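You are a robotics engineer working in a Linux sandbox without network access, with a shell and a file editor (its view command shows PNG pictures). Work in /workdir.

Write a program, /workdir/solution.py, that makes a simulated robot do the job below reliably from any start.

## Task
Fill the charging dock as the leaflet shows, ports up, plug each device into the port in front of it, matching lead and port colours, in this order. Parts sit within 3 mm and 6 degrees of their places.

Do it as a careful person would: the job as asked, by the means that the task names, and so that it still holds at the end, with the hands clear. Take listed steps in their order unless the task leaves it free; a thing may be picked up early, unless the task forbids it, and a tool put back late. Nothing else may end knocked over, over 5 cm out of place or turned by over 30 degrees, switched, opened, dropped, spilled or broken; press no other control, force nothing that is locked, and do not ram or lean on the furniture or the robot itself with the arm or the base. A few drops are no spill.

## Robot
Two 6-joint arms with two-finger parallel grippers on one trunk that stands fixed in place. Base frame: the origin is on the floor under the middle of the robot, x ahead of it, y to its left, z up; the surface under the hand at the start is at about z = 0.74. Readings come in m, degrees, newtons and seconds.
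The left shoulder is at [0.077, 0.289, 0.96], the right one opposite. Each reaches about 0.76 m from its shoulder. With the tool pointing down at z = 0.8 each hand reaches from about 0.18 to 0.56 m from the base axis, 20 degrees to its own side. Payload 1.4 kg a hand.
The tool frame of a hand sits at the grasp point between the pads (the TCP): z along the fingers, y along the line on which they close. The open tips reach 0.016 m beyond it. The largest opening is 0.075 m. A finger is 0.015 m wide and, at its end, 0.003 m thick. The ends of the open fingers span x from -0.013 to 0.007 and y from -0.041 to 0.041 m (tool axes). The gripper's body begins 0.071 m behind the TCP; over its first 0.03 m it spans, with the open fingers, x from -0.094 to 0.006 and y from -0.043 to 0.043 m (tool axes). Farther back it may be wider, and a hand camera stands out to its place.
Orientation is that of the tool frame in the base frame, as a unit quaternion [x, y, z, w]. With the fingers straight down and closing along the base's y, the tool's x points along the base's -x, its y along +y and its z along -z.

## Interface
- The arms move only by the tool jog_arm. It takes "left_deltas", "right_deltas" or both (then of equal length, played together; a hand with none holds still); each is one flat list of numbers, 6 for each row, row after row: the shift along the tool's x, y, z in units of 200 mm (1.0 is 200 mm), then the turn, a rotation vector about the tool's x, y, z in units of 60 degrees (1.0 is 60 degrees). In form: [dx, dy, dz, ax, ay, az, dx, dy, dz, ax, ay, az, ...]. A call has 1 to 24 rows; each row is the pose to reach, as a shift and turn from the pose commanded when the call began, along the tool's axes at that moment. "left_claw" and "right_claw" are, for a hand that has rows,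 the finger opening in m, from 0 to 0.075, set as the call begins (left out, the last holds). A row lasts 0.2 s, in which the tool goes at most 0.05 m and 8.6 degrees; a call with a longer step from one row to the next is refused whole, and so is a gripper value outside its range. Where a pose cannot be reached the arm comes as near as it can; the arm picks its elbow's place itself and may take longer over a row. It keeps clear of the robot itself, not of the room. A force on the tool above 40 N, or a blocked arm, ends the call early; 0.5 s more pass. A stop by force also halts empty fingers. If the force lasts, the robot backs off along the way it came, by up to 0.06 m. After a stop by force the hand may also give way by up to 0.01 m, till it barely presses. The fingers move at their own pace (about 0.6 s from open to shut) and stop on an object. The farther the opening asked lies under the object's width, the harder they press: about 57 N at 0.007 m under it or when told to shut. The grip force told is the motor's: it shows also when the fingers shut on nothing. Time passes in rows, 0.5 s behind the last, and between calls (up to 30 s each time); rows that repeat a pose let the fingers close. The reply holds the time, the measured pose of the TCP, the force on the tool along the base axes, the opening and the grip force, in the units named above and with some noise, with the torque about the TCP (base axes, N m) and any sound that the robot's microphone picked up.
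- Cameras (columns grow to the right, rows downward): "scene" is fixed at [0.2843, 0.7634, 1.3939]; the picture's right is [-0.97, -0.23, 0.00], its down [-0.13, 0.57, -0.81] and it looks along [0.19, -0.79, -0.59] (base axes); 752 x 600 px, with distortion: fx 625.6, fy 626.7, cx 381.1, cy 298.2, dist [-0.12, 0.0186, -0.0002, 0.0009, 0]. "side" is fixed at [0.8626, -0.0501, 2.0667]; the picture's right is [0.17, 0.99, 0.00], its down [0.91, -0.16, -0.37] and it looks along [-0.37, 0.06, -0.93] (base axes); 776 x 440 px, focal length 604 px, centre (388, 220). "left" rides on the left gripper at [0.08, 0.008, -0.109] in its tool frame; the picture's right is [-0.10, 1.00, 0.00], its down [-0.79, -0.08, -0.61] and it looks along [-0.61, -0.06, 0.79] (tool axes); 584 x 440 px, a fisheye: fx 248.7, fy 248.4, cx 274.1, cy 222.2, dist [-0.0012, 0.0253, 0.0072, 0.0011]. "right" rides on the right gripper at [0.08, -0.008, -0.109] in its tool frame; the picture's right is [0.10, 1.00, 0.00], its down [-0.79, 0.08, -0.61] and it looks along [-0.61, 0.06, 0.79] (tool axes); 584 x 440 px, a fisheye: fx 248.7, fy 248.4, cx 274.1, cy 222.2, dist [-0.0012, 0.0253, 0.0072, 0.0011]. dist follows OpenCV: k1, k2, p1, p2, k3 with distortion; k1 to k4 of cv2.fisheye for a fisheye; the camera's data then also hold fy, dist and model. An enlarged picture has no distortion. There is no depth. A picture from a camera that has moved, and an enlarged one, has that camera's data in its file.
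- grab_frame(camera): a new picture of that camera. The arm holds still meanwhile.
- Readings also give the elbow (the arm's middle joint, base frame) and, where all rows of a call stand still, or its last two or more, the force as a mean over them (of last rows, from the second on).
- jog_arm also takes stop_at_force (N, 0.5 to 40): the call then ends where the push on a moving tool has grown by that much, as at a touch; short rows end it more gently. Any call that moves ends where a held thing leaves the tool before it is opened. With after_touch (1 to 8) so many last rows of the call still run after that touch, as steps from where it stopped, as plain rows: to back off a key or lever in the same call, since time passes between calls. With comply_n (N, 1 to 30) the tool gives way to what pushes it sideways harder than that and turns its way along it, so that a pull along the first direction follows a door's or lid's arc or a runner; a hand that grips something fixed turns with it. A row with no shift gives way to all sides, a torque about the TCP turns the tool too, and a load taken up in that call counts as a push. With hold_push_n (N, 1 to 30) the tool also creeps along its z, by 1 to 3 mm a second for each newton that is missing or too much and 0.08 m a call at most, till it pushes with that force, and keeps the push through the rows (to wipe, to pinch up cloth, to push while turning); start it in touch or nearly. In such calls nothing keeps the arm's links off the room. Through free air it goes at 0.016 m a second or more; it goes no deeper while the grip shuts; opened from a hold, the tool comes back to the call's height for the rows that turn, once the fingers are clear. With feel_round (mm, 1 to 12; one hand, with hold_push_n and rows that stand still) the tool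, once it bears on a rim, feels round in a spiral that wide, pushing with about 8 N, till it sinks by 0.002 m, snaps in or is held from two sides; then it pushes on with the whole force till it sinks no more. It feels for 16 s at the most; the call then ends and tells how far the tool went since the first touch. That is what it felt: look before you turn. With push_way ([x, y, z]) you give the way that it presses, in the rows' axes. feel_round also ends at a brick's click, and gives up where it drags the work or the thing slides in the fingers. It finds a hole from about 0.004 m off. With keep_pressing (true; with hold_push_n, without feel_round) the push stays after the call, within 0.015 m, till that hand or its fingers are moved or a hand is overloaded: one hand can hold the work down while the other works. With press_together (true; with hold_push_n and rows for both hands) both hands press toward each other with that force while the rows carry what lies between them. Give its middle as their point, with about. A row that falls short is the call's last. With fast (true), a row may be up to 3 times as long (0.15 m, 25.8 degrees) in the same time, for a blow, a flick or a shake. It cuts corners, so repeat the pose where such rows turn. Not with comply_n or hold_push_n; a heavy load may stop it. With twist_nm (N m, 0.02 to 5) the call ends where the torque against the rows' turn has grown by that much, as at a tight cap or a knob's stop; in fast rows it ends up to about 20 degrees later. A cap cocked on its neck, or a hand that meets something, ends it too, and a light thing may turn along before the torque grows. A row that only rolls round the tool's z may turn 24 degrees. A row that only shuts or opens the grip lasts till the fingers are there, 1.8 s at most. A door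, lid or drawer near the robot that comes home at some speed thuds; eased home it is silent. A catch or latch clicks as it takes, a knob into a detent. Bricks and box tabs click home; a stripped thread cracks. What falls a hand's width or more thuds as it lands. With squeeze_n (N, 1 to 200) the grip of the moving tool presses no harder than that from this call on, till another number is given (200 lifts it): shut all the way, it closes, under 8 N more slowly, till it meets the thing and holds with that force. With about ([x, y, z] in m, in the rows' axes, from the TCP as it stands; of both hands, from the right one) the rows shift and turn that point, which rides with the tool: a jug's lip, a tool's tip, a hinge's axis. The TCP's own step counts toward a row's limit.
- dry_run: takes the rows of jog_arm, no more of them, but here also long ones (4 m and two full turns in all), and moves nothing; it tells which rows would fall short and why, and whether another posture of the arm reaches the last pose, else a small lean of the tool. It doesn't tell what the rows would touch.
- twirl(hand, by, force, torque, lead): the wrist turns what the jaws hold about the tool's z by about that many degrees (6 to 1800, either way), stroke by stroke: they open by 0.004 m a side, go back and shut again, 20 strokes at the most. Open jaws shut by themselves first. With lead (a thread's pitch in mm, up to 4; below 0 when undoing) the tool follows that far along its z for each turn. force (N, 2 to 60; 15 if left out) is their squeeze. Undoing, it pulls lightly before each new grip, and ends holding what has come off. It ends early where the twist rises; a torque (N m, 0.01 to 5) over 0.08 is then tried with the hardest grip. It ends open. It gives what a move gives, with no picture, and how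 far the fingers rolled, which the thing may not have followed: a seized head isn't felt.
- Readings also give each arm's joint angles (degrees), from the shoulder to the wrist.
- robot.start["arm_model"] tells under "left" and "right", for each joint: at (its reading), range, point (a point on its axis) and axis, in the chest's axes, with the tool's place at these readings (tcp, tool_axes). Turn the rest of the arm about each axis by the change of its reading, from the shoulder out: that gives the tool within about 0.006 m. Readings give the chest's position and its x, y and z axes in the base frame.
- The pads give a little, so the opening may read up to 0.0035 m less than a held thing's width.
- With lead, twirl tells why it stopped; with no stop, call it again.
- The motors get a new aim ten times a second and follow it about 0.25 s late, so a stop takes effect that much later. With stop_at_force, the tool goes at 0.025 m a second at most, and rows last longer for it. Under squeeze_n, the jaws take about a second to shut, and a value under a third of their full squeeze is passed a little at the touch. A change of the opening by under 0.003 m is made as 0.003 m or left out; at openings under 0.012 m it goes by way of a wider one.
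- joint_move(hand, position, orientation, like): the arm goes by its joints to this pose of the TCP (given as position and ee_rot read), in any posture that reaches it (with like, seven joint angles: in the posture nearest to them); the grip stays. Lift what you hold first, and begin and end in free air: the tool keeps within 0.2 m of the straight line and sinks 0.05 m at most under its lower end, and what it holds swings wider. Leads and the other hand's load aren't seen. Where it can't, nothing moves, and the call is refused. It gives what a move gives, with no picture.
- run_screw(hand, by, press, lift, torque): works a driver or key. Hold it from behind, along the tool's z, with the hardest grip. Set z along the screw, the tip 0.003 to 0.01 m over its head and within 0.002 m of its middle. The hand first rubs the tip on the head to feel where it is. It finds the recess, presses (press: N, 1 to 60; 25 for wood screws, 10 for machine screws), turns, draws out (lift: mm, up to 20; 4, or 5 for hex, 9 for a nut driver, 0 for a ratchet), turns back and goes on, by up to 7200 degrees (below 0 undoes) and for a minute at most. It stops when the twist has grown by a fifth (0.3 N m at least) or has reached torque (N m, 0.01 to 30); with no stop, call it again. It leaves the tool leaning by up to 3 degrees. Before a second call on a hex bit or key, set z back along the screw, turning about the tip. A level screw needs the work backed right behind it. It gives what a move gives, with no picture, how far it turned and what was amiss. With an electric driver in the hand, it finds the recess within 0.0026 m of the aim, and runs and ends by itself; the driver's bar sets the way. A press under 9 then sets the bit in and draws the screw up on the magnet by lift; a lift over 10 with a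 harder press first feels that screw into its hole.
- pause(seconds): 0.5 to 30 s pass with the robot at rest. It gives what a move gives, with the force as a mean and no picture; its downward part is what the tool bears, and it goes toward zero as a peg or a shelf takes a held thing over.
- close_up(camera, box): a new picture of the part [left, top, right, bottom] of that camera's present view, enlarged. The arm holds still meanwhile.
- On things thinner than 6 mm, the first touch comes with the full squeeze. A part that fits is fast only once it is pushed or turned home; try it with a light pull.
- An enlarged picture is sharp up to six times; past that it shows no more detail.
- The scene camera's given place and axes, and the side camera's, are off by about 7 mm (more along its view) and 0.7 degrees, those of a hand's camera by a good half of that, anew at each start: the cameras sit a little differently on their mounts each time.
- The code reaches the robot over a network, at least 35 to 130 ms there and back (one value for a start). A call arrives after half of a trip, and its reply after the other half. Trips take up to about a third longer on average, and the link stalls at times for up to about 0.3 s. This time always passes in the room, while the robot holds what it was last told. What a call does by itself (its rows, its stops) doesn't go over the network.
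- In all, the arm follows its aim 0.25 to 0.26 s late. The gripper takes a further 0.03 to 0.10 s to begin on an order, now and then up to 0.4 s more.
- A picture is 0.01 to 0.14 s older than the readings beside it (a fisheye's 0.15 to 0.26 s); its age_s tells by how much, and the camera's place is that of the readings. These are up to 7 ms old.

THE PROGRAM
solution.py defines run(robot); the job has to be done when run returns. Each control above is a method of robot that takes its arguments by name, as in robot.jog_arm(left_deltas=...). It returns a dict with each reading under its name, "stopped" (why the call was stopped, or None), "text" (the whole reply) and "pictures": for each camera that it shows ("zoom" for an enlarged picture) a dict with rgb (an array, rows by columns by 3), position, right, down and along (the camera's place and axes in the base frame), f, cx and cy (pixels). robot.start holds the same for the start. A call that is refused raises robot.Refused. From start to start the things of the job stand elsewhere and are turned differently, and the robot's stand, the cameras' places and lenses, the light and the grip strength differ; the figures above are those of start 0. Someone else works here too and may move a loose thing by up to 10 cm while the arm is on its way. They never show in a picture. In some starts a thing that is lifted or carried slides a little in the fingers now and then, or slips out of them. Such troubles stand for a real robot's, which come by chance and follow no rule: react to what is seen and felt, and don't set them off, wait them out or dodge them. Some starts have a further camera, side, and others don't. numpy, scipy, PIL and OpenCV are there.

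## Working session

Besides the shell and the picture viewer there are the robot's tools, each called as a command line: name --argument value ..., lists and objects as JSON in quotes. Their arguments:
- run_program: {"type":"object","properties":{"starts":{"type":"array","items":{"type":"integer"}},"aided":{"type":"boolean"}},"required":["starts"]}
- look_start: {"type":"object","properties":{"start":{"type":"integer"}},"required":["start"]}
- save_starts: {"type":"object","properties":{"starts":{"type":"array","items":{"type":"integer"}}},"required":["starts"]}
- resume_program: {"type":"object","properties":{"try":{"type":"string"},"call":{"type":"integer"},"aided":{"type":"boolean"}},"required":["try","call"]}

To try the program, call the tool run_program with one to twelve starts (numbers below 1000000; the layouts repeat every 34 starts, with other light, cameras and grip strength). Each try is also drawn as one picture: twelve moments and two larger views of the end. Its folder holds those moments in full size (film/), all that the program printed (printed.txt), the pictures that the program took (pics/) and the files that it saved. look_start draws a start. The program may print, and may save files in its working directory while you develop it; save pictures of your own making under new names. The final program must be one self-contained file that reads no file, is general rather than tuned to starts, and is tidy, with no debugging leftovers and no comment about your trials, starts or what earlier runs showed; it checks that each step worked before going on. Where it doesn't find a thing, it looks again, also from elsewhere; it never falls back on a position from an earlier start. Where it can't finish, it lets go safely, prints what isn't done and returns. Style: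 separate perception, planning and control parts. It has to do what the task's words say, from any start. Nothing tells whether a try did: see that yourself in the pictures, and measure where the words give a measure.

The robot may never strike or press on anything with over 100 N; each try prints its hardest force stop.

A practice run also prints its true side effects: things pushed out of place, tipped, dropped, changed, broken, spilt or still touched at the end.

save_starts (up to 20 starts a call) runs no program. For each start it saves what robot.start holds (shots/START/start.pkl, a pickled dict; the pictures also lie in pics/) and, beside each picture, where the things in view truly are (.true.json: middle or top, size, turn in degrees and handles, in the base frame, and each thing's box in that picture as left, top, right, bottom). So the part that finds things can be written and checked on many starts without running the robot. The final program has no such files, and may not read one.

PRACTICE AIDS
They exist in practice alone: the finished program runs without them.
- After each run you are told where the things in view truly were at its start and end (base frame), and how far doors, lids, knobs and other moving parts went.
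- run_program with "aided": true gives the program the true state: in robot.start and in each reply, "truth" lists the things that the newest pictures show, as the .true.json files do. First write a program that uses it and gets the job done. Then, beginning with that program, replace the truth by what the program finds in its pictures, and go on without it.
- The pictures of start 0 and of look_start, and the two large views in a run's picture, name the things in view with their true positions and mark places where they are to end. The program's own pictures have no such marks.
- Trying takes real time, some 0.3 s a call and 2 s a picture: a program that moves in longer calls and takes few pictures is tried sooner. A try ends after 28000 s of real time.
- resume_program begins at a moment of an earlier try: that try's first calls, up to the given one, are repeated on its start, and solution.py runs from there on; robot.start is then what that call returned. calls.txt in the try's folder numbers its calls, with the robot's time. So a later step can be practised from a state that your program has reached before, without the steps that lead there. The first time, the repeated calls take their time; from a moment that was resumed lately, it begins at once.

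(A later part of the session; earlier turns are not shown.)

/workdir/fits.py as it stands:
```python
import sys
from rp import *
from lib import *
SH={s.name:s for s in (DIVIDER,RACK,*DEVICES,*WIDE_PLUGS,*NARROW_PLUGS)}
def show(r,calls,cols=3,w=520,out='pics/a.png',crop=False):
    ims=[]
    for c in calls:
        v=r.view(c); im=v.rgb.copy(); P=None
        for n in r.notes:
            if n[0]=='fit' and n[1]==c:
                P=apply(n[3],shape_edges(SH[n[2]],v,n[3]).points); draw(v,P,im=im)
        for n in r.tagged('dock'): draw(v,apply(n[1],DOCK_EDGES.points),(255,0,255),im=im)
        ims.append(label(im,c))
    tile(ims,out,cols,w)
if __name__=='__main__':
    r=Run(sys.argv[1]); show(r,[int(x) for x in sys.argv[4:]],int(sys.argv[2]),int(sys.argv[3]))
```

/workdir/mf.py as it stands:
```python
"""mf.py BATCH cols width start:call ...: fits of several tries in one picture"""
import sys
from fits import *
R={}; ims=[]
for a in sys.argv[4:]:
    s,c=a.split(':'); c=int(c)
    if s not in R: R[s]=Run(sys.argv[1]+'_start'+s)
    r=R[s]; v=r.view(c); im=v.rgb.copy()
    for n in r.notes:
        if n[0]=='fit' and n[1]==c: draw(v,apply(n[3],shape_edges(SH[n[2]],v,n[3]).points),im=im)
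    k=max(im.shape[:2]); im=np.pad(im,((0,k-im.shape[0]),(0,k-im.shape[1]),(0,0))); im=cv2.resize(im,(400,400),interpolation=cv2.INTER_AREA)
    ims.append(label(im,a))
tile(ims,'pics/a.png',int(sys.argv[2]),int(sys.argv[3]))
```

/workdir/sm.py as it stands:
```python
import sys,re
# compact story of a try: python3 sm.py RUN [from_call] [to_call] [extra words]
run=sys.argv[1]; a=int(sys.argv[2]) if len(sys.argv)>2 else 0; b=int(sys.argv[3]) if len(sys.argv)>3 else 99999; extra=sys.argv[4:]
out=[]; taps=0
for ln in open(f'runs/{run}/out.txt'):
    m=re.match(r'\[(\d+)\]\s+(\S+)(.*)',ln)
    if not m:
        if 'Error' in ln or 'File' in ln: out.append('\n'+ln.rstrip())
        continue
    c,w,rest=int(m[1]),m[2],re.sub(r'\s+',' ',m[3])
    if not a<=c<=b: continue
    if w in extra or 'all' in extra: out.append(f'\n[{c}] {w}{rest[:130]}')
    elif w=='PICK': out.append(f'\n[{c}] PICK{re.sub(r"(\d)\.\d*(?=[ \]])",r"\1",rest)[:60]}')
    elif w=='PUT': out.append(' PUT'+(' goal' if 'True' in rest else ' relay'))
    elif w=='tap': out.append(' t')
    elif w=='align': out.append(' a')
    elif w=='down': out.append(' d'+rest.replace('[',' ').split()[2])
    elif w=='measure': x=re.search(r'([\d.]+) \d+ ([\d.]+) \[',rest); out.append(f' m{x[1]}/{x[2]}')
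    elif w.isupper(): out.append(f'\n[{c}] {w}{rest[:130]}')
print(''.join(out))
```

View /workdir/pics/a.png

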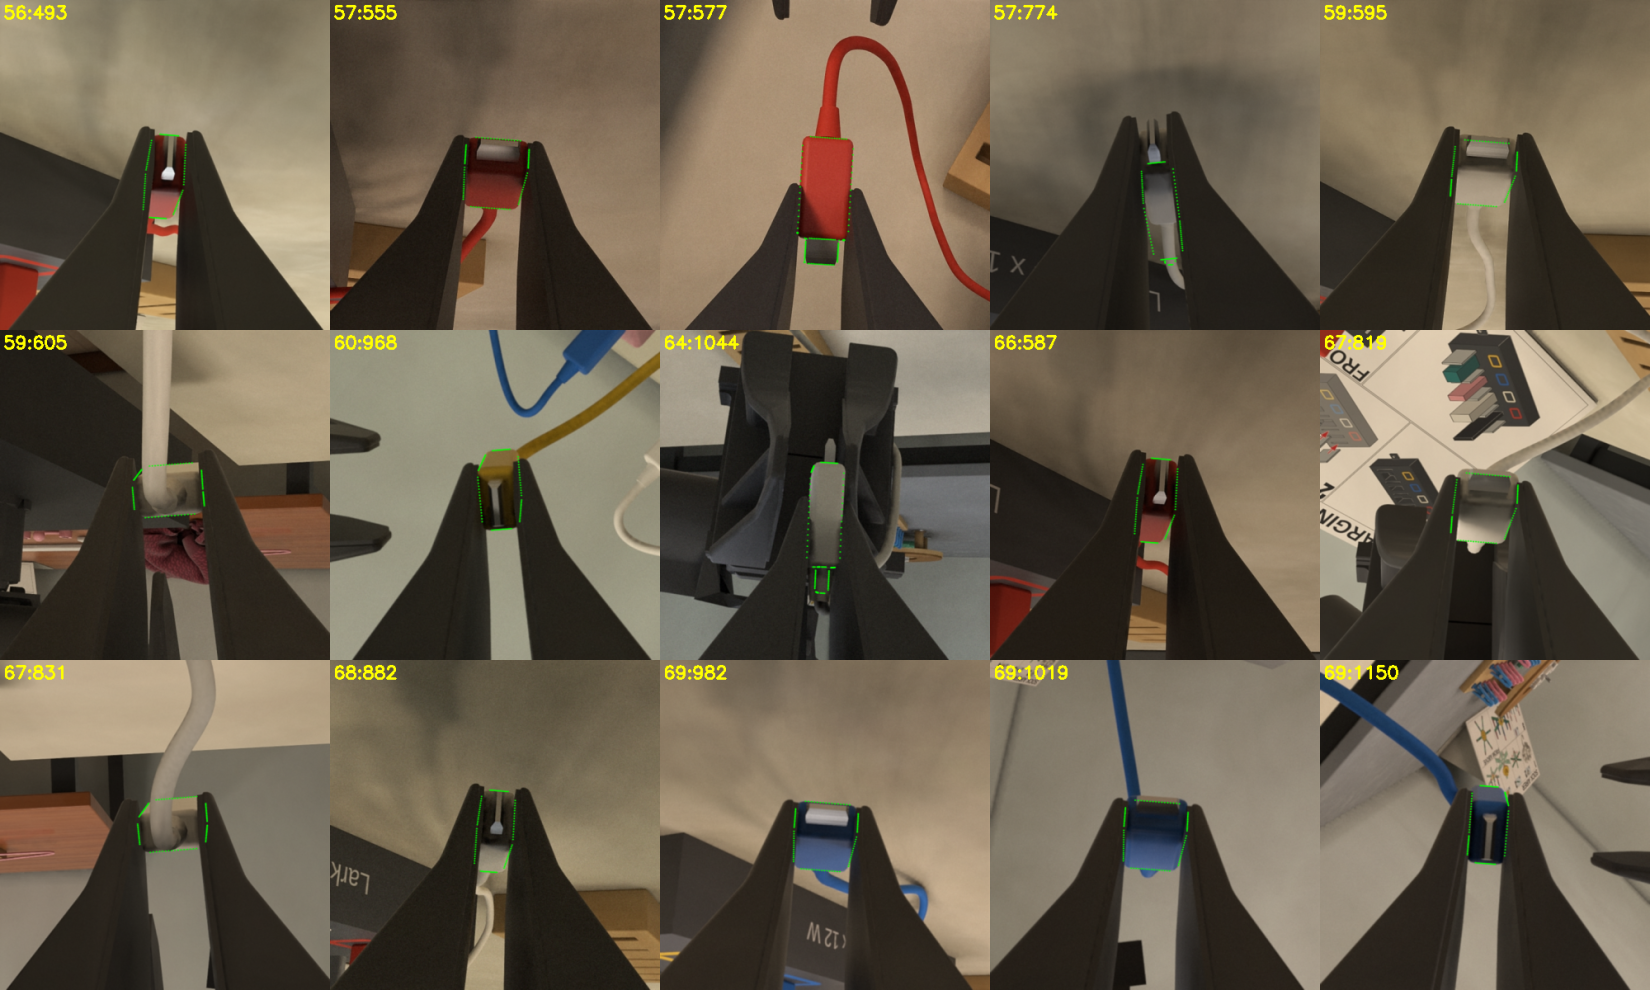

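```bash
cd /workdir && for x in 57:856:884 60:1006:1042 65:913:933 65:1128:1152 66:835:850 66:1119:1147 67:775:805 67:1109:1122 69:774:794 57:469:492; do IFS=: read s a b <<< $x; echo "== $s"; python3 sm.py 029_start$s $a $b measure gripped examine offered taken gauge PASS | sed 's/np.float64//g;s/[()]//g' | cut -c1-130 | grep -v '^$'; done
```

```text
== 57
[856] PICK narrow white plug 21 left [ -3 -20 -0 ] 0.016
[859] measure narrow white plug 0.65 100 0.92 [ -1.84 1.46 0.41 1.63 2.04 -15.5 ]
[863] gripped 7.1000000000000005 7.5 [-0.8 -0.7 2.4]
[865] examine 7.1 [0.59, 0.58] [ 0.02 -0.09 0.07 0.25 -0.12 -0.4 ] PUT relay
[865] PASS left [ 0.14 -0.59 0.8 ] [-0. -3.38 33.45] [ 0. 0.42 -0.91]
[870] offered 0.43 43 [ 1.5 -0.14 -0.04 0.44 -1.56 -3.33]
[873] offered 0.4 41 [ 0.75 -0.02 -0.06 -0.01 -1.04 -1.22]
[875] taken 7.6 7.5 [ 2.3 -0.3 0.4]
[878] examine 7.6 [0.47, 0.21] [-0.04 -0.92 -0.99 -0.38 0.03 0.08] PUT goal
[881] WATCH 278 238 [-0.84 0.21 0.5 ] -0.37
[884] gauge narrow white plug 1 0.4 36 0.0 [-0.1 -0.16 -0.1 -0.04 -0.3 -0.14]
[884] SETBACK the narrow white plug is not in the hand as it should be
  File "solution.py", line 2688, in push
  File "solution.py", line 1969, in play
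  File "solution.py", line 3127, in call
== 60
[1006] PICK narrow yellow plug 13 left [ -4 -47 -0 ] 0.016
[1011] measure narrow yellow plug 0.46 72 1.0 [-1.09 -0.91 -0.76 -1.9 4.47 1.26]
[1013] measure narrow yellow plug 0.67 98 1.0 [-0.98 -1.5 0.35 -1.35 1.89 2.57]
[1015] measure narrow yellow plug 0.52 81 1.0 [ 7.86 -0.5 -8.07 0.23 0.04 3.11]
[1020] gripped 11.6 12.9 [-0.9 1.9 1.5]
[1022] examine 11.6 [0.67, 0.19] [ 2.99 0.52 -2.64 2.8 0.31 0.22] PUT relay
[1022] PASS left [-0.32 -0.59 0.74] [ 2.96 -0. 32.54] [-0.42 0. -0.91]
[1027] offered 0.6 79 [ 1.11 0.77 -0.99 1.39 0.97 3.14]
[1029] offered 0.66 83 [-0.28 -0.76 -0.42 -3.13 0.52 -0.43]
[1032] taken 12.200000000000001 12.9 [ 2.3 -0.3 -0.5]
[1035] examine 12.2 [0.6, 0.44] [-0.5 -0.08 0.45 -0.23 0.4 0.06] PUT goal
[1038] WATCH 78 72 [-0.21 0.83 0.52] -0.37
[1042] gauge narrow yellow plug 1 0.42 39 0.44 [-0.08 0.88 0.11 0.72 0.01 -0.06]
[1042] SETBACK the narrow yellow plug is not in the hand as it should be
== 65
[913] measure narrow blue plug 0.61 92 1.0 [-1.33 -0.69 0.54 -0.22 -0.41 25.34]
[913] PICK narrow blue plug 21 right [43 0 0 ] 0.016
[917] measure narrow blue plug 0.64 97 1.0 [-0.54 -0.81 0.2 -0.16 0.14 1.71]
[921] gripped 13.700000000000001 12.9 [2. 0.8 0.8]
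[923] examine 13.7 [0.32, 0.82, 0.37, 0.25] [ -0.11 0.5 0.5 0.38 -0.14 -58.1 ] PUT relay
[923] PASS right [ 0.93 -0.33 -0.19] [ 0. 10.74 -0.31] [ 0. -0.8 0.6]
[926] offered 0.58 82 [ 0.3 2.26 -0.72 -12.65 -0.55 -4.69]
[926] SETBACK the narrow blue plug is not held as planned
[928] examine 13.7 [0.31, 0.37, 0.08, 0.16] [-0.29 0.59 -0.19 0.98 0. 6.32] PUT relay
[928] PASS right [0.97 0.12 0.2 ] [14.07 -0. 1.76] [-0.94 0. 0.34]
[933] offered 0.17 22 [ 0.51 0.12 0.08 0.08 -3.58 2.83]
[933] SETBACK the narrow blue plug is not in the hand as it should be
== 65
[1128] PICK narrow yellow plug 21 right [14 0 0 ] 0.016
[1131] measure narrow yellow plug 0.81 123 1.0 [ 0.43 0.38 0.7 1.5 -1.53 11.32]
[1135] gripped 13.4 12.9 [-0.9 0.2 2.6]
[1137] examine 13.4 [0.49, 0.39, 0.21, 0.24] [-0.18 0.61 0.95 0.22 -0.04 0.04] PUT relay
[1137] PASS right [ 0.98 -0.13 0.16] [14.07 -0. 1.76] [-0.94 0. 0.34]
[1141] offered 0.64 97 [ 0.87 -2.36 0. 2.37 5.33 10.42]
[1144] offered 0.69 104 [-1.33 -0.8 0.27 -0.29 1.22 1.24]
[1144] SETBACK the narrow yellow plug is not held as planned
[1146] examine 13.2 [0.65, 0.32, 0.33, 0.35] [ 0.54 1.23 0.22 1.44 1.15 -7.12] PUT relay
[1146] PASS right [ 0.77 -0.51 0.38] [14.07 -0. 1.76] [-0.94 0. 0.34]
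[1150] offered 0.74 112 [ 2.22 1.03 -0.08 2.78 4.16 9.69]
[1152] offered 0.56 86 [-2.18 -3.58 0.21 10.16 -1.15 -0.96]
[1152] SETBACK the narrow yellow plug is not held as planned
== 66
[835] PICK narrow white plug 15 right [148 -11 0 ] 0.016
[839] measure narrow white plug 0.83 104 1.0 [ -2.62 1.14 2.15 3.38 1.22 -11.8 ]
[843] gripped 11.799999999999999 12.9 [-0.6 -0.4 0.5]
[845] examine 11.8 [0.67, 0.31] [ 0.81 0.24 0.2 0.25 -0.59 -0.35] PUT relay
[845] PASS right [-0.82 -0.41 0.39] [12.04 -0. 30.41] [-0.8 0. -0.6]
[850] offered 0.71 99 [-2.43 -2.91 -0.01 -3.31 2.22 1.48]
[850] SETBACK the narrow white plug is not held as planned
  File "solution.py", line 1993, in travel
  File "solution.py", line 1969, in play
  File "solution.py", line 3127, in call
== 66
[1119] PICK narrow blue plug 15 right [43 0 0 ] 0.016
[1122] measure narrow blue plug 0.79 123 1.0 [ 0.39 -1. 0.17 0.86 1.49 -0.1 ]
[1126] gripped 12.1 12.9 [1.6 0.4 4.1]
[1128] examine 11.9 [0.63, 0.36] [ 0.05 -0.12 0.04 -0.26 1.27 -0.03] PUT relay
[1128] PASS right [0.53 0.14 0.84] [12.04 -0. 30.41] [-0.8 0. -0.6]
[1132] offered 0.74 93 [0.13 0.51 0.01 0.98 0.81 0.55]
[1135] offered 0.75 109 [0.22 0.07 0.27 0.68 0.01 0.1 ]
[1137] taken 12.200000000000001 12.9 [-3.3 0.7 0.8]
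[1140] examine 12.2 [0.85, 0.36] [ 0.15 0.11 -0.71 0.11 0.07 0.01] PUT goal
[1143] WATCH 29 28 [-0.31 -0.84 0.45] -0.32
[1147] gauge narrow blue plug 1 0.19 21 0.23 [-0. -0.34 -0.04 -0.31 -0. 0.06]
[1147] SETBACK the narrow blue plug is not in the hand as it should be
  File "solution.py", line 1993, in travel
  File "solution.py", line 1969, in play
  File "solution.py", line 3127, in call
== 67
[775] PICK narrow white plug 17 right [ 58 -37 -0 ] 0.016
[779] measure narrow white plug 0.75 120 0.64 [-0.27 0.37 -1.02 0.44 0.65 -0.04]
[784] gripped 6.7 7.5 [-1.8 -1.8 3.9]
[786] examine 6.7 [0.57, 0.56] [-0.63 -0.87 -0.45 1.22 0.66 -5.87] PUT relay
[786] PASS right [0.33 0.7 0.63] [ 2.96 -0. 35.54] [-0.42 0. -0.91]
[789] offered 0.84 68 [ 0.91 0.62 -0.46 3.14 6.41 -2.37]
[792] offered 0.68 53 [ 0.26 -0.25 -0.28 0.24 0.29 -0.16]
[794] taken 12.200000000000001 12.9 [-2.5 1.7 0.5]
[797] examine 12.2 [0.61, 0.39] [-0.21 0.12 0.08 0.46 0.4 0.05] PUT goal
[799] WATCH 106 106 [-0.08 -0.85 0.52] -0.38
[802] gauge narrow white plug 1 0.74 73 0.44 [ 0. 0.17 0.03 -0.02 -0.04 -0.01] a
[805] gauge narrow white plug 1 0.39 37 0.78 [-0.34 -0.04 0.38 -0.01 0.06 -0.09]
[805] SETBACK the narrow white plug is not in the hand as it should be
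  File "solution.py", line 1993, in travel
  File "solution.py", line 1969, in play
  File "solution.py", line 3127, in call
== 67
[1109] PICK narrow yellow plug 17 right [ 51 -37 -0 ] 0.016
[1111] measure narrow yellow plug 0.69 110 0.91 [-0.73 0.36 -1.21 0.95 1.38 -9.17]
[1116] gripped 6.7 7.5 [-0.2 -0.4 -0.2]
[1118] examine 6.7 [0.7, 0.5] [-0.28 0.9 -0.25 1.84 0.33 1.59] PUT relay
[1118] PASS right [0.7 0.66 0.27] [12.84 -0. 34.01] [-0.8 0. -0.6]
[1122] offered 0.77 58 [ 1.09 3.4 1.21 9.99 -8.53 0.87]
[1122] SETBACK the narrow yellow plug is not held as planned
  File "solution.py", line 1993, in travel
  File "solution.py", line 1969, in play
  File "solution.py", line 3127, in call
== 69
[774] PICK narrow white plug 14 right [ 63 -37 -0 ] 0.016
[777] measure narrow white plug 0.58 88 0.84 [ 0.57 -0.69 0.62 0.2 -1. -9.03]
[781] gripped 13.4 12.9 [-0.7 -1.3 0.9]
[783] examine 13.4 [0.28, 0.48, 0.46, 0.03] [ -3.67 2.06 -0.05 -0.29 2.76 -66.59] PUT relay
[783] PASS right [0.53 0.59 0.61] [ 3.38 -0. 33.45] [-0.42 0. -0.91]
[786] offered 0.33 43 [ 0.62 -0.74 -0.13 1.19 -0.17 -0.21]
[786] SETBACK the narrow white plug is not in the hand as it should be
[788] examine 13.4 [0.4, 0.28, 0.65, 0.17] [ -1.84 1.58 38.92 -99.82 -148.8 -0.79] PUT relay
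[788] PASS right [ 0.2 -0.97 -0.14] [-0. -3.38 -0.75] [0. 0.42 0.91]
[794] offered 0.32 54 [ 0.76 -0.33 -0.26 4.7 1.52 -0.75]
[794] SETBACK the narrow white plug is not in the hand as it should be
  File "solution.py", line 2480, in gauge
  File "solution.py", line 2063, in look
  File "solution.py", line 3127, in call
== 57
[469] NOTUG 0
[469] PICK wide red plug 15 left [46 0 0 ] 0.016
[475] measure wide red plug 0.41 67 1.0 [ -1.39 -0.22 -0.01 -2.64 2.51 -11.52]
[477] measure wide red plug 0.61 99 1.0 [ 0.65 0.93 -0.17 1.4 -1.95 -9.88]
[479] measure wide red plug 0.38 63 1.0 [-1.29 -0.53 -0.48 -2.79 2.4 -2.27]
[484] gripped 16.0 16.8 [-0.2 -0.4 1. ]
[486] examine 16.0 [0.74, 0.33] [ 0.86 -0.11 1.79 -0.59 -7.02 -0.79] PUT relay
[486] PASS left [-0.29 -0.18 0.94] [12.09 -0. 33.21] [-0.8 0. -0.6]
[492] offered 0.73 124 [ 1.49 -2.04 0.2 16.96 -4.03 0.61]
[492] SETBACK the wide red plug is not held as planned
  File "solution.py", line 2688, in push
  File "solution.py", line 1969, in play
  File "solution.py", line 3127, in call
```

```bash
cd /workdir && sed -i "s/if 'Error' in ln or 'File' in ln/if 'Error' in ln/" sm.py && sed -i "s/re.sub(r'\\\\s+',' ',m\[3\])/re.sub(r'\\\\s+',' ',re.sub(r'np.float64|[()]','',m[3]))/" sm.py && python3 mf.py 029 6 290 57:865 57:870 57:878 57:884 60:1035 60:1042 65:917 65:923 65:926 65:928 65:933 65:1131 65:1137 65:1141 65:1152 66:850 66:1140 66:1147 67:802 67:805 67:1118 67:1122 69:777 69:783 69:786 57:486 57:492 63:692 68:1017 55:915
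```

```text
(no output)
```

View /workdir/pics/a.png

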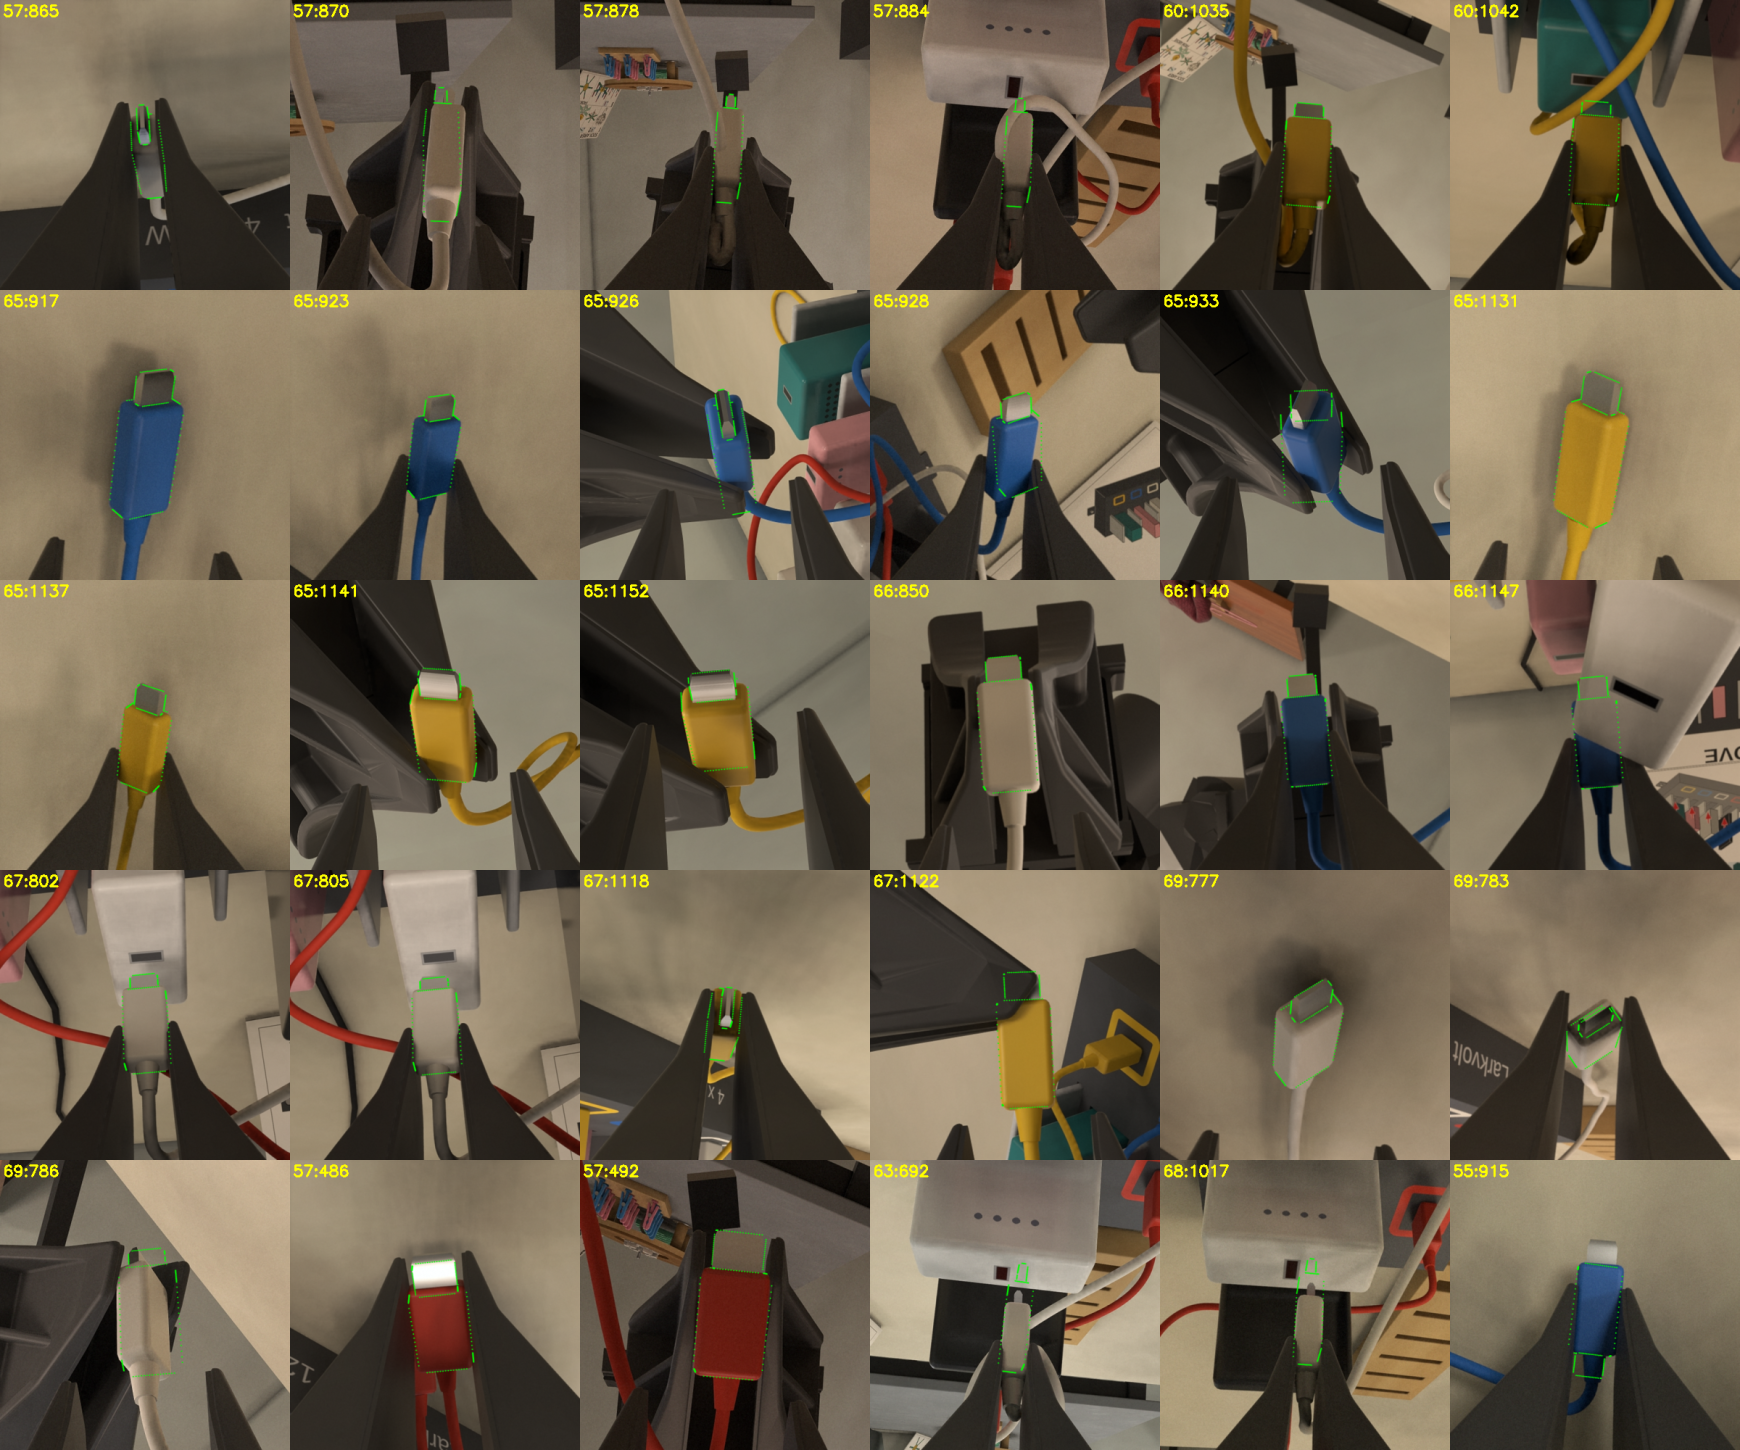

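```bash
cd /workdir && for x in 60:772:787 64:988:1005 65:588:616 60:1078:1086 66:850:905; do IFS=: read s a b <<< $x; echo "== $s"; python3 sm.py 029_start$s $a $b gripped examine offered taken gauge PASS press dip down | cut -c1-140 | grep -v '^$'; done; grep -c BRUSH runs/029*/out.txt; cat an52.py
```

```text
== 60
[772] PICK narrow blue plug 13 left [-104 -20 0 ] 0.016 m0.65/1.0
[782] gripped 11.799999999999999 12.9 [-0.6 0.6 2.8]
[784] examine 11.8 [0.63, 0.42] [-0.73 0.19 0.39 0.2 2.19 -0.04] PUT relay
[784] PASS left [-0.12 -0.62 0.78] [ 2.96 -0. 32.54] [-0.42 0. -0.91]
[785] SETBACK the left arm was stopped: stopped in row 6 left hand: the held thing left the tool; the commanded pose is now the measured one
== 64
[988] PICK narrow white plug 14 right [ 50 -20 -0 ] 0.016 m0.29/0.98 m0.65/1.0 m0.41/1.0
[1000] gripped 12.0 12.9 [-1.1 -0.4 -0.1]
[1002] examine 12.0 [0.55, 0.25] [ 0.94 -0.27 -0.5 -0.34 -0.52 -0.15] PUT relay
[1002] PASS right [0.31 0.43 0.85] [11.24 -0. 29.81] [-0.8 0. -0.6]
[1003] SETBACK the right arm was stopped: stopped in row 5 right hand: the held thing left the tool; the commanded pose is now the measured 
== 65
[588] PICK narrow red plug 16 right [151 -22 0 ] 0.016 m0.72/1.0
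[597] gripped 11.799999999999999 12.9 [-1. 0. 1.2]
[599] examine 11.8 [0.75, 0.35] [ 0.85 -0.19 0.35 -0.34 -0.27 -0.41] PUT relay
[599] PASS right [0.06 0.21 0.98] [11.24 -0. 29.81] [-0.8 0. -0.6]
[604] offered 0.72 92 [-0.22 -1.08 -0.23 -0.73 1.2 1.08]
[607] offered 0.8 112 [ 0.21 -0.1 0.35 -0.06 -1.86 0.22]
[609] taken 12.200000000000001 12.9 [-1.4 0.4 0.5]
[612] examine 12.2 [0.83, 0.47] [ 0.19 -0. 0.25 0.26 -0.06 0.08] PUT goal
[613] SETBACK the right arm was stopped: stopped in row 4 right hand: the force on the tool passed its limit at 60 N the readings are from a
[615] examine 12.2 [0.65, 0.48] [ 0.57 -0.08 0.15 0.35 -0.07 -0.02] PUT goal
== 60
[1078] PICK narrow yellow plug 8 right [-102 37 -0 ] 0.016 m0.72/1.0
[1084] SETBACK the right arm was stopped: stopped in row 3 right hand: the force on the tool passed its limit at 42 N the readings are from 
== 66
[850] offered 0.71 99 [-2.43 -2.91 -0.01 -3.31 2.22 1.48]
[850] SETBACK the narrow white plug is not held as planned
[852] examine 11.8 [0.75, 0.11] [ 2.13 -2.19 1.29 0.62 -1.61 -1.51] PUT relay
[852] PASS right [-0.52 -0.42 0.75] [12.04 -0. 30.41] [-0.8 0. -0.6]
[857] offered 0.75 99 [-1.33 -0.58 -0.97 0.49 3.01 -0.01]
[859] offered 0.72 96 [-0.38 0.88 -0.85 -0.15 0.58 -0.13]
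[862] taken 12.4 12.9 [-1.3 2.4 0.1]
[865] examine 12.4 [0.75, 0.49] [ 0.14 -0.05 -0.65 0.08 0.12 0.04] PUT goal
[867] WATCH 36 36 [-0.17 -0.84 0.52] -0.37
[871] gauge narrow white plug 1 0.83 91 0.12 [-0.16 -0.02 -0.07 0.11 0.12 0.01] a
[877] gauge narrow white plug 1 0.73 80 0.2 [0.2 0.01 0.18 0.12 0.08 0.08]
[881] dip [-0.99 0.45 6.59 0.31 0.31 -0.06] [-2.2 3.2 1.5]
[882] press 5 [-0.59 -1.01 3.51 -0.55 0.48 0.01] [-4.3 5.9 6.3] set
[883] press 10 [ 0.05 -2.37 0.63 -1.43 0.04 0.34] [-4.8 4.5 16.4] set
[884] press 15 [ 1.83 -6.11 -3.92 -2.06 0.42 0.55] [-3.6 -0.9 24.1] set
[885] press 20 [ 3.05 -7.96 -11.08 -2.3 -0.19 0.41] [-3.8 1.5 27. ] set
[886] press 24 [ 3.69 -8.14 -12.5 -2.66 -0.28 0.47] [-5.7 4.2 31.6] set
[888] down [-2.31 -1.08 6.13 -0.25 1.09 0.77] [ 0.2 -0.6 -0.3] False
[889] WATCH 37 37 [-0.41 -0.78 0.47] -0.22
[892] gauge narrow white plug 1 0.79 85 0.52 [ 0.63 0. 1.23 0.77 12.48 0.32] a
[896] gauge narrow white plug 1 0.85 88 0.59 [-0.12 0.01 -0.12 0.06 0.02 0.11] a
[900] gauge narrow white plug 1 0.76 79 0.77 [-0.04 -0. -0.03 0.02 -0.02 0.02] a
[903] SETBACK the narrow white plug does not go in
[905] examine 12.0 [0.76, 0.39] [-0.07 -0.01 -0.03 -0.16 -0.03 -0.73] PUT goal
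runs/029_start55/out.txt:0
runs/029_start56/out.txt:0
runs/029_start57/out.txt:0
runs/029_start59/out.txt:0
runs/029_start60/out.txt:1
runs/029_start63/out.txt:0
runs/029_start64/out.txt:0
runs/029_start65/out.txt:0
runs/029_start66/out.txt:0
runs/029_start67/out.txt:0
runs/029_start68/out.txt:0
runs/029_start69/out.txt:0
import sys,glob,pickle,numpy as np
from scipy.spatial.transform import Rotation as R
np.set_printoptions(precision=0,suppress=True)
# an52.py RUN from to: compact list of calls
def show(run,a,b):
    log=pickle.load(open(glob.glob('runs/'+run)[0]+'/log.pkl','rb'))[0]
    for i in range(a,b+1):
        n,k,r=log[i]
        if n!='jog_arm': print(i,n[0]+k['camera'][0],end='; '); continue
        h='left' if 'left_deltas' in k else 'right'
        e=R.from_matrix(R.from_quat(r[h+'_ee_rot']).as_matrix()@np.diag([-1,1,-1])).as_euler('ZYX',True)
        print(i,h[0].upper()+str(len(k[h+'_deltas'])//6),*[int(x*1000) for x in r[h+'_position']],'/',*[int(x) for x in e],'w%d'%(r[h+'_width']*1000),'F%d'%np.linalg.norm(r[h+'_ft_force']),'POP' if 'pop' in str(r.get('heard')) else '','STOP' if r['stopped'] else '',end='; ')
    print()
if __name__=='__main__':
    for a in sys.argv[2:]:
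        s,x,y=a.split(':'); print('==',s); show(sys.argv[1]+'_start'+s,int(x),int(y))
```

```bash
cd /workdir && python3 an52.py 029 65:609:620 60:1078:1086; python3 sm.py 029_start66 865 893 all | cut -c1-120; python3 mf.py 029 5 340 66:871 66:872 66:877 66:878 66:892 60:784 64:1002 65:612 65:615 60:1081
```

```text
== 65
609 L4 331 18 946 / -52 -59 -16 w12 F1  ; 610 R4 335 -11 948 / -78 59 -13 w19 F6  ; 611 R6 355 -34 965 / -70 60 -4 w19 F10  ; 612 cl; 613 R18 380 -60 995 / -34 59 37 w19 F12  STOP; 614 L4 338 4 959 / -56 -64 -14 w12 F10  ; 615 cl; 616 R17 238 -528 1032 / -29 -10 -5 w19 F1  ; 617 R5 243 -523 993 / -29 -9 0 w19 F2  ; 618 L17 500 -73 941 / -2 -53 1 w12 F5  ; 619 L3 497 -59 924 / -3 -50 5 w12 F1  ; 620 R17 483 -183 1011 / 58 -46 18 w19 F2  ; 
== 60
1078 cr; 1079 R4 374 -222 892 / -77 -19 4 w29 F3  ; 1080 R17 381 -289 787 / -98 34 2 w29 F1  ; 1081 cr; 1082 R2 381 -288 779 / -98 35 2 w29 F4  ; 1083 R13 380 -285 774 / -99 40 2 w28 F31  ; 1084 R11 380 -286 777 / -99 41 2 w29 F9  STOP; 1085 R8 299 -372 870 / -73 12 -2 w29 F3  ; 1086 R2 298 -375 872 / -73 12 -2 w29 F2  ; 

[865] examine 12.4 [0.75, 0.49] [ 0.14 -0.05 -0.65 0.08 0.12 0.04]
[865] PUT 0.3 True [497.88 -75.97 851.5 ]
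[867] WATCH 36 36 [-0.17 -0.84 0.52] -0.37
[871] socket 0.95 4 [-1.23 0.1 ]
[871] gauge narrow white plug 1 0.83 91 0.12 [-0.16 -0.02 -0.07 0.11 0.12 0.01]
[872] socket 1.0 4 [0.73 0.39]
[872] side 0.75 69 [-2.01 0.09 -0.49 -0.02 -0.11 0.01]
[872] align [-2.37 -0.57 11.16 -0.05 0.11 -0.25]
[874] home [-0.23 -0.97 8.78 -0.02 0.06 -0.3 ] [0.6 0.3 0.9]
[875] home [-0.11 0.2 4.38 -0.12 -0.05 -0.25] [-5.6 5.9 0. ]
[876] home [-0.24 0.66 4.74 -0.02 0.05 -0.3 ] [-0.8 2. 0.4]
[877] socket 0.86 4 [-1.55 -0.08]
[877] gauge narrow white plug 1 0.73 80 0.2 [0.2 0.01 0.18 0.12 0.08 0.08]
[878] socket 1.0 3 [0.61 0.36]
[878] side 0.74 73 [-0.83 0.05 -0.26 -0.01 -0.06 0.01]
[879] home [ 0.07 1.02 3.84 0.1 0.06 -0.21] [-2.3 4.2 0.4]
[880] home [-0.17 0.2 1.76 0.09 0.06 -0.21] [ 0.5 -0.5 0.2]
[881] dip [-0.99 0.45 6.59 0.31 0.31 -0.06] [-2.2 3.2 1.5]
[882] press 5 [-0.59 -1.01 3.51 -0.55 0.48 0.01] [-4.3 5.9 6.3] set
[883] press 10 [ 0.05 -2.37 0.63 -1.43 0.04 0.34] [-4.8 4.5 16.4] set
[884] press 15 [ 1.83 -6.11 -3.92 -2.06 0.42 0.55] [-3.6 -0.9 24.1] set
[885] press 20 [ 3.05 -7.96 -11.08 -2.3 -0.19 0.41] [-3.8 1.5 27. ] set
[886] press 24 [ 3.69 -8.14 -12.5 -2.66 -0.28 0.47] [-5.7 4.2 31.6] set
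[888] down [-2.31 -1.08 6.13 -0.25 1.09 0.77] [ 0.2 -0.6 -0.3] False
[889] WATCH 37 37 [-0.41 -0.78 0.47] -0.22
[892] socket 0.56 4 [3. 2.6]
[892] anchor 0.46 30 [-4.67 2.78 4.59 -0.07 -0.03 0.39]
[892] gauge narrow white plug 1 0.79 85 0.52 [ 0.63 0. 1.23 0.77 12.48 0.32]
[893] socket 0.1 4 [7.16 1.12]
[893] anchor 0.27 17 [-0.1 -0.07 -0.14 -0.01 -0.01 -0. ]
```

View /workdir/pics/a.png

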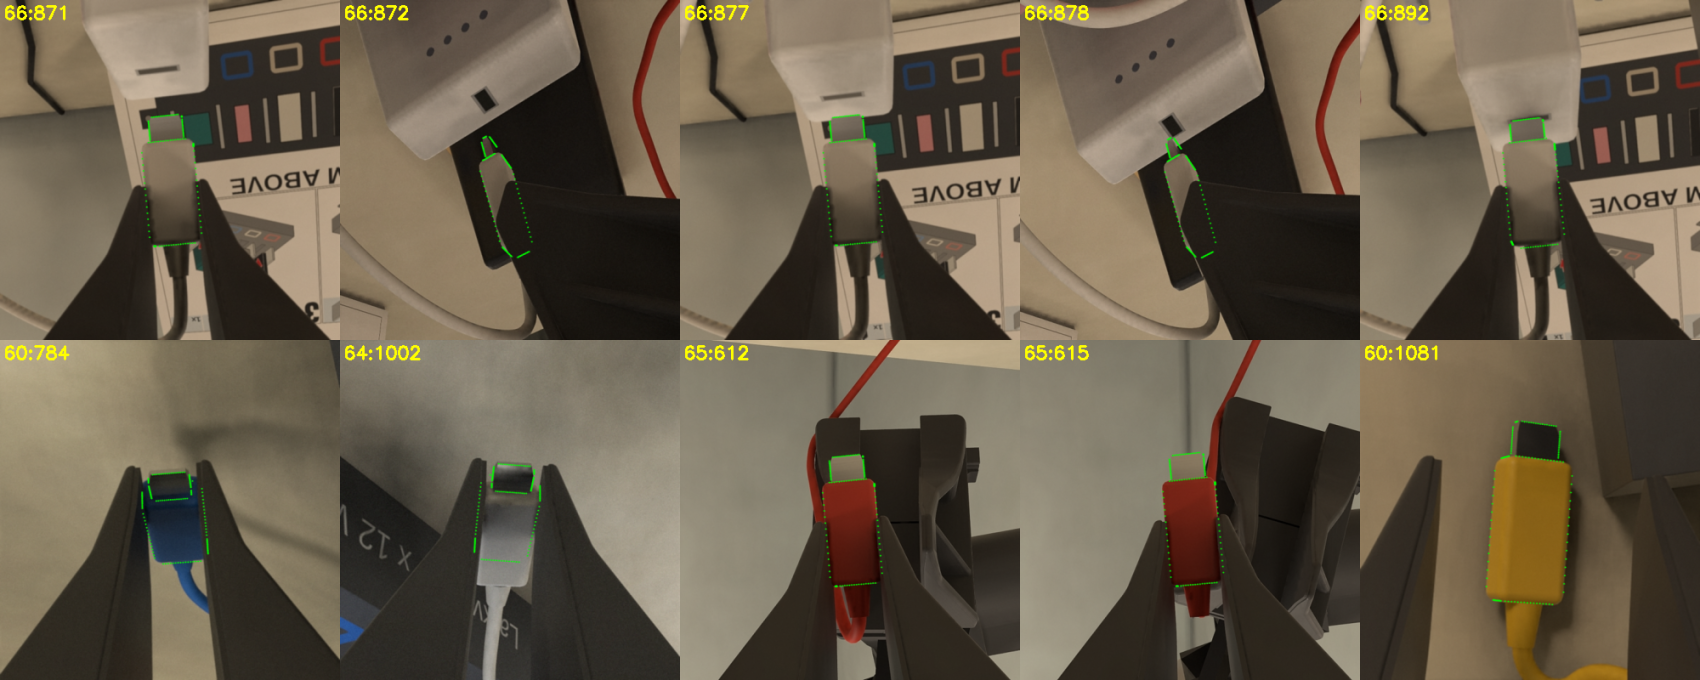

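```bash
cd /workdir && python3 an52.py 029 66:873:903; python3 mf.py 029 6 280 66:893 66:894 66:896 66:897 66:900 66:901; python3 sm.py 029_start56 1020 1056 gauge side press dip down align| cut -c1-110;  python3 sm.py 029_start63 660 694 gauge side press dip down align examine| cut -c1-110
```

```text
== 66
873 L7 500 -61 888 / -9 -48 8 w12 F4  ; 874 L2 500 -62 887 / -9 -49 8 w12 F1  ; 875 L2 500 -63 883 / -9 -48 8 w12 F8  ; 876 L2 500 -63 883 / -9 -49 8 w12 F2  ; 877 cl; 878 cr; 879 L2 499 -65 882 / -9 -49 8 w12 F4  ; 880 L2 499 -64 880 / -9 -49 8 w12 F0  ; 881 L5 500 -64 879 / -8 -49 8 w12 F4  ; 882 L5 499 -63 876 / -9 -49 9 w12 F9  ; 883 L5 499 -62 873 / -10 -48 10 w12 F17  ; 884 L5 497 -59 868 / -11 -49 12 w12 F24  ; 885 L5 496 -57 862 / -11 -48 12 w12 F27  ; 886 L5 495 -57 860 / -11 -48 12 w12 F32  ; 887 L5 499 -61 872 / -10 -49 11 w12 F19  ; 888 L5 501 -63 878 / -8 -50 9 w12 F0  ; 889 L5 496 -62 887 / -9 -47 9 w12 F1  ; 890 R4 465 -190 1000 / 24 -52 32 w19 F4  ; 891 L6 495 -59 883 / -9 -47 9 w12 F2  ; 892 cl; 893 cr; 894 cs; 895 L9 503 -60 890 / -7 -36 6 w12 F7  ; 896 cl; 897 cr; 898 cs; 899 L10 501 -58 905 / -7 -35 7 w12 F11  ; 900 cl; 901 cr; 902 cs; 903 L3 501 -58 898 / -8 -35 7 w12 F7  ; 
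 PUT goal
[1023] WATCH 18 18 [-0.27 -0.84 0.47] -0.34
[1026] gauge narrow blue plug 1 0.65 71 0.88 [ 0.05 -0.04 0.01 -0.08 0.02 -0.03]
[1027] side 0.64 54 [-0.95 0.1 -0.59 -0. 0.39 -0.02]
[1027] align [ 0.02 0.82 8.77 0.09 0.29 -0.14]
[1032] gauge narrow blue plug 1 0.8 88 0.75 [ 0.15 -0.04 0.41 0.14 -0.11 0.15]
[1033] side 0.55 46 [ 0.06 -0.02 0.13 0.05 0.92 -0.01]
[1036] dip [-1.96 2.61 6.41 0.73 0.79 -0.07] [ 4. -4.1 2.8]
[1037] press 5 [-0.67 3.73 2.79 0.67 0.54 -0.16] [-5.1 6.3 8.3] set
[1038] press 10 [ 0.86 3.38 -0.75 0.77 0.39 -0.2 ] [-2.3 -2.9 17.1] set
[1039] press 15 [ 2.83 2.93 -5.85 0.09 0.15 -0.26] [-3.8 0.9 23.3] set
[1040] press 20 [ 4.2 1.74 -13.31 -0.27 -0.25 -0.2 ] [-2.8 -1. 28.4] set
[1041] press 24 [ 4.35 1.76 -15.51 -0.16 -0.38 -0.5 ] [-2.8 -4.5 34.2] set
[1043] down [-2.94 0.91 6.19 0.68 0.81 0.33] [-6.2 8.2 -0.3] False
[1044] WATCH 17 17 [-0.42 -0.79 0.45] -0.12
[1047] gauge narrow blue plug 1 0.78 85 0.94 [ 0.19 0.09 0.07 0.08 -0.07 -0.01]
[1049] align [ 2.05 -1.85 4.29 -0.29 -0.66 0.03]
[1051] gauge narrow blue plug 1 0.81 88 1.0 [ 0.13 -0.05 0.01 -0.03 -0.15 0.05]
[1053] align [ 2.34 -1.25 5.43 -0.08 -0.6 -0.01]
[1054] SETBACK the narrow blue plug does not go in PUT goal

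[660] side 0.6 55 [-0.33 10.86 -6.17 9.17 0.28 -0.13]
[660] align [-2.1 0.27 3.59 0.79 -0.48 -0.15]
[662] gauge narrow white plug 1 0.63 69 0.0 [ -0.42 -12.57 -0.09 -23.58 1. -1.03]
[663] side 0.22 21 [-0.01 -0.23 -0.11 0.68 0.04 -0. ]
[664] side 0.13 15 [ 0.12 1.08 -1.87 0.81 0.08 -0. ]
[664] align [ 0.89 -12.85 9.6 -23.73 1.06 -0.63]
[666] gauge narrow white plug 1 0.45 45 0.0 [ 0.32 -2.54 8.18 1.39 0.06 -0.52]
[667] side 0.36 32 [-0.15 -0.22 -1.05 -0.14 -0.02 0. ]
[668] side 0.65 60 [-0.26 13.32 -3.77 19.92 1.68 0.55]
[668] align [-0.17 11.54 13.13 20.97 1.61 0.42]
[673] gauge narrow white plug 1 0.65 60 0.12 [ -0.73 -9.76 -4.25 -18.6 0.97 0.04]
[674] side 0.29 23 [-0.02 1.1 -0.24 1.15 0.06 0.04]
[675] side 0.31 27 [-0.21 0.99 0.48 -2.93 -0.2 -0.11]
[678] dip [ 0.6 0.01 5.86 -0.39 -0.37 0.12] [ 1.3 -0.1 0.9]
[679] press 5 [-2.1 -1.23 -2.14 -0.76 0.61 -0.18] [ 2.1 -0.3 4.9] set
[680] press 10 [-2.85 -0.99 -4.14 -0.95 1. -0.28] [-0.3 -0.9 10.5] set
[681] press 15 [-4.19 -0.23 -6.44 -0.34 1.86 -0.01] [-3.6 -2. 17.6] set
[682] press 20 [-6.85 -0.94 -9.74 -0.45 2.17 -0.15] [ 0.4 -1.4 25.4] set
[683] press 24 [ -8.25 -1.43 -14.8 -0.53 2.75 -0.08] [-1.2 -1.5 25. ] set
[684] press 28 [ -8.81 -0.91 -16.3 -0.62 2.98 0.02] [-2.5 -3.3 31.1] set
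[685] STOP the right arm was stopped: stopped in row 5 right hand: the force on the tool passed its limit at 4
[685] press 32 [-2.12 10.33 -6.35 3.1 1.09 0.98] [-3.1 0.1 5.3] set
[686] STOP the right arm was stopped: stopped in row 9 right hand: the force on the tool passed its limit at 4
[686] press 36 [ -4.67 8.6 -12.29 1.97 1.29 0.62] [-1.1 2.1 2.3] set
[688] down [-4.91 -0.02 -0.88 -0.33 1.2 -0.11] [1.6 3.1 0.4] False
[689] WATCH 386 353 [-0.79 0.44 0.43] -0.24
[692] gauge narrow white plug 1 0.43 45 0.07 [ 0.11 0.18 0.6 0.14 -0.24 -0.11]
[692] SETBACK the narrow white plug is not in the hand as it should be
[694] examine 7.0 [0.43, 0.15] [ 0.3 0.11 0.46 0.08 -0.45 1.2 ] PUT goal
```

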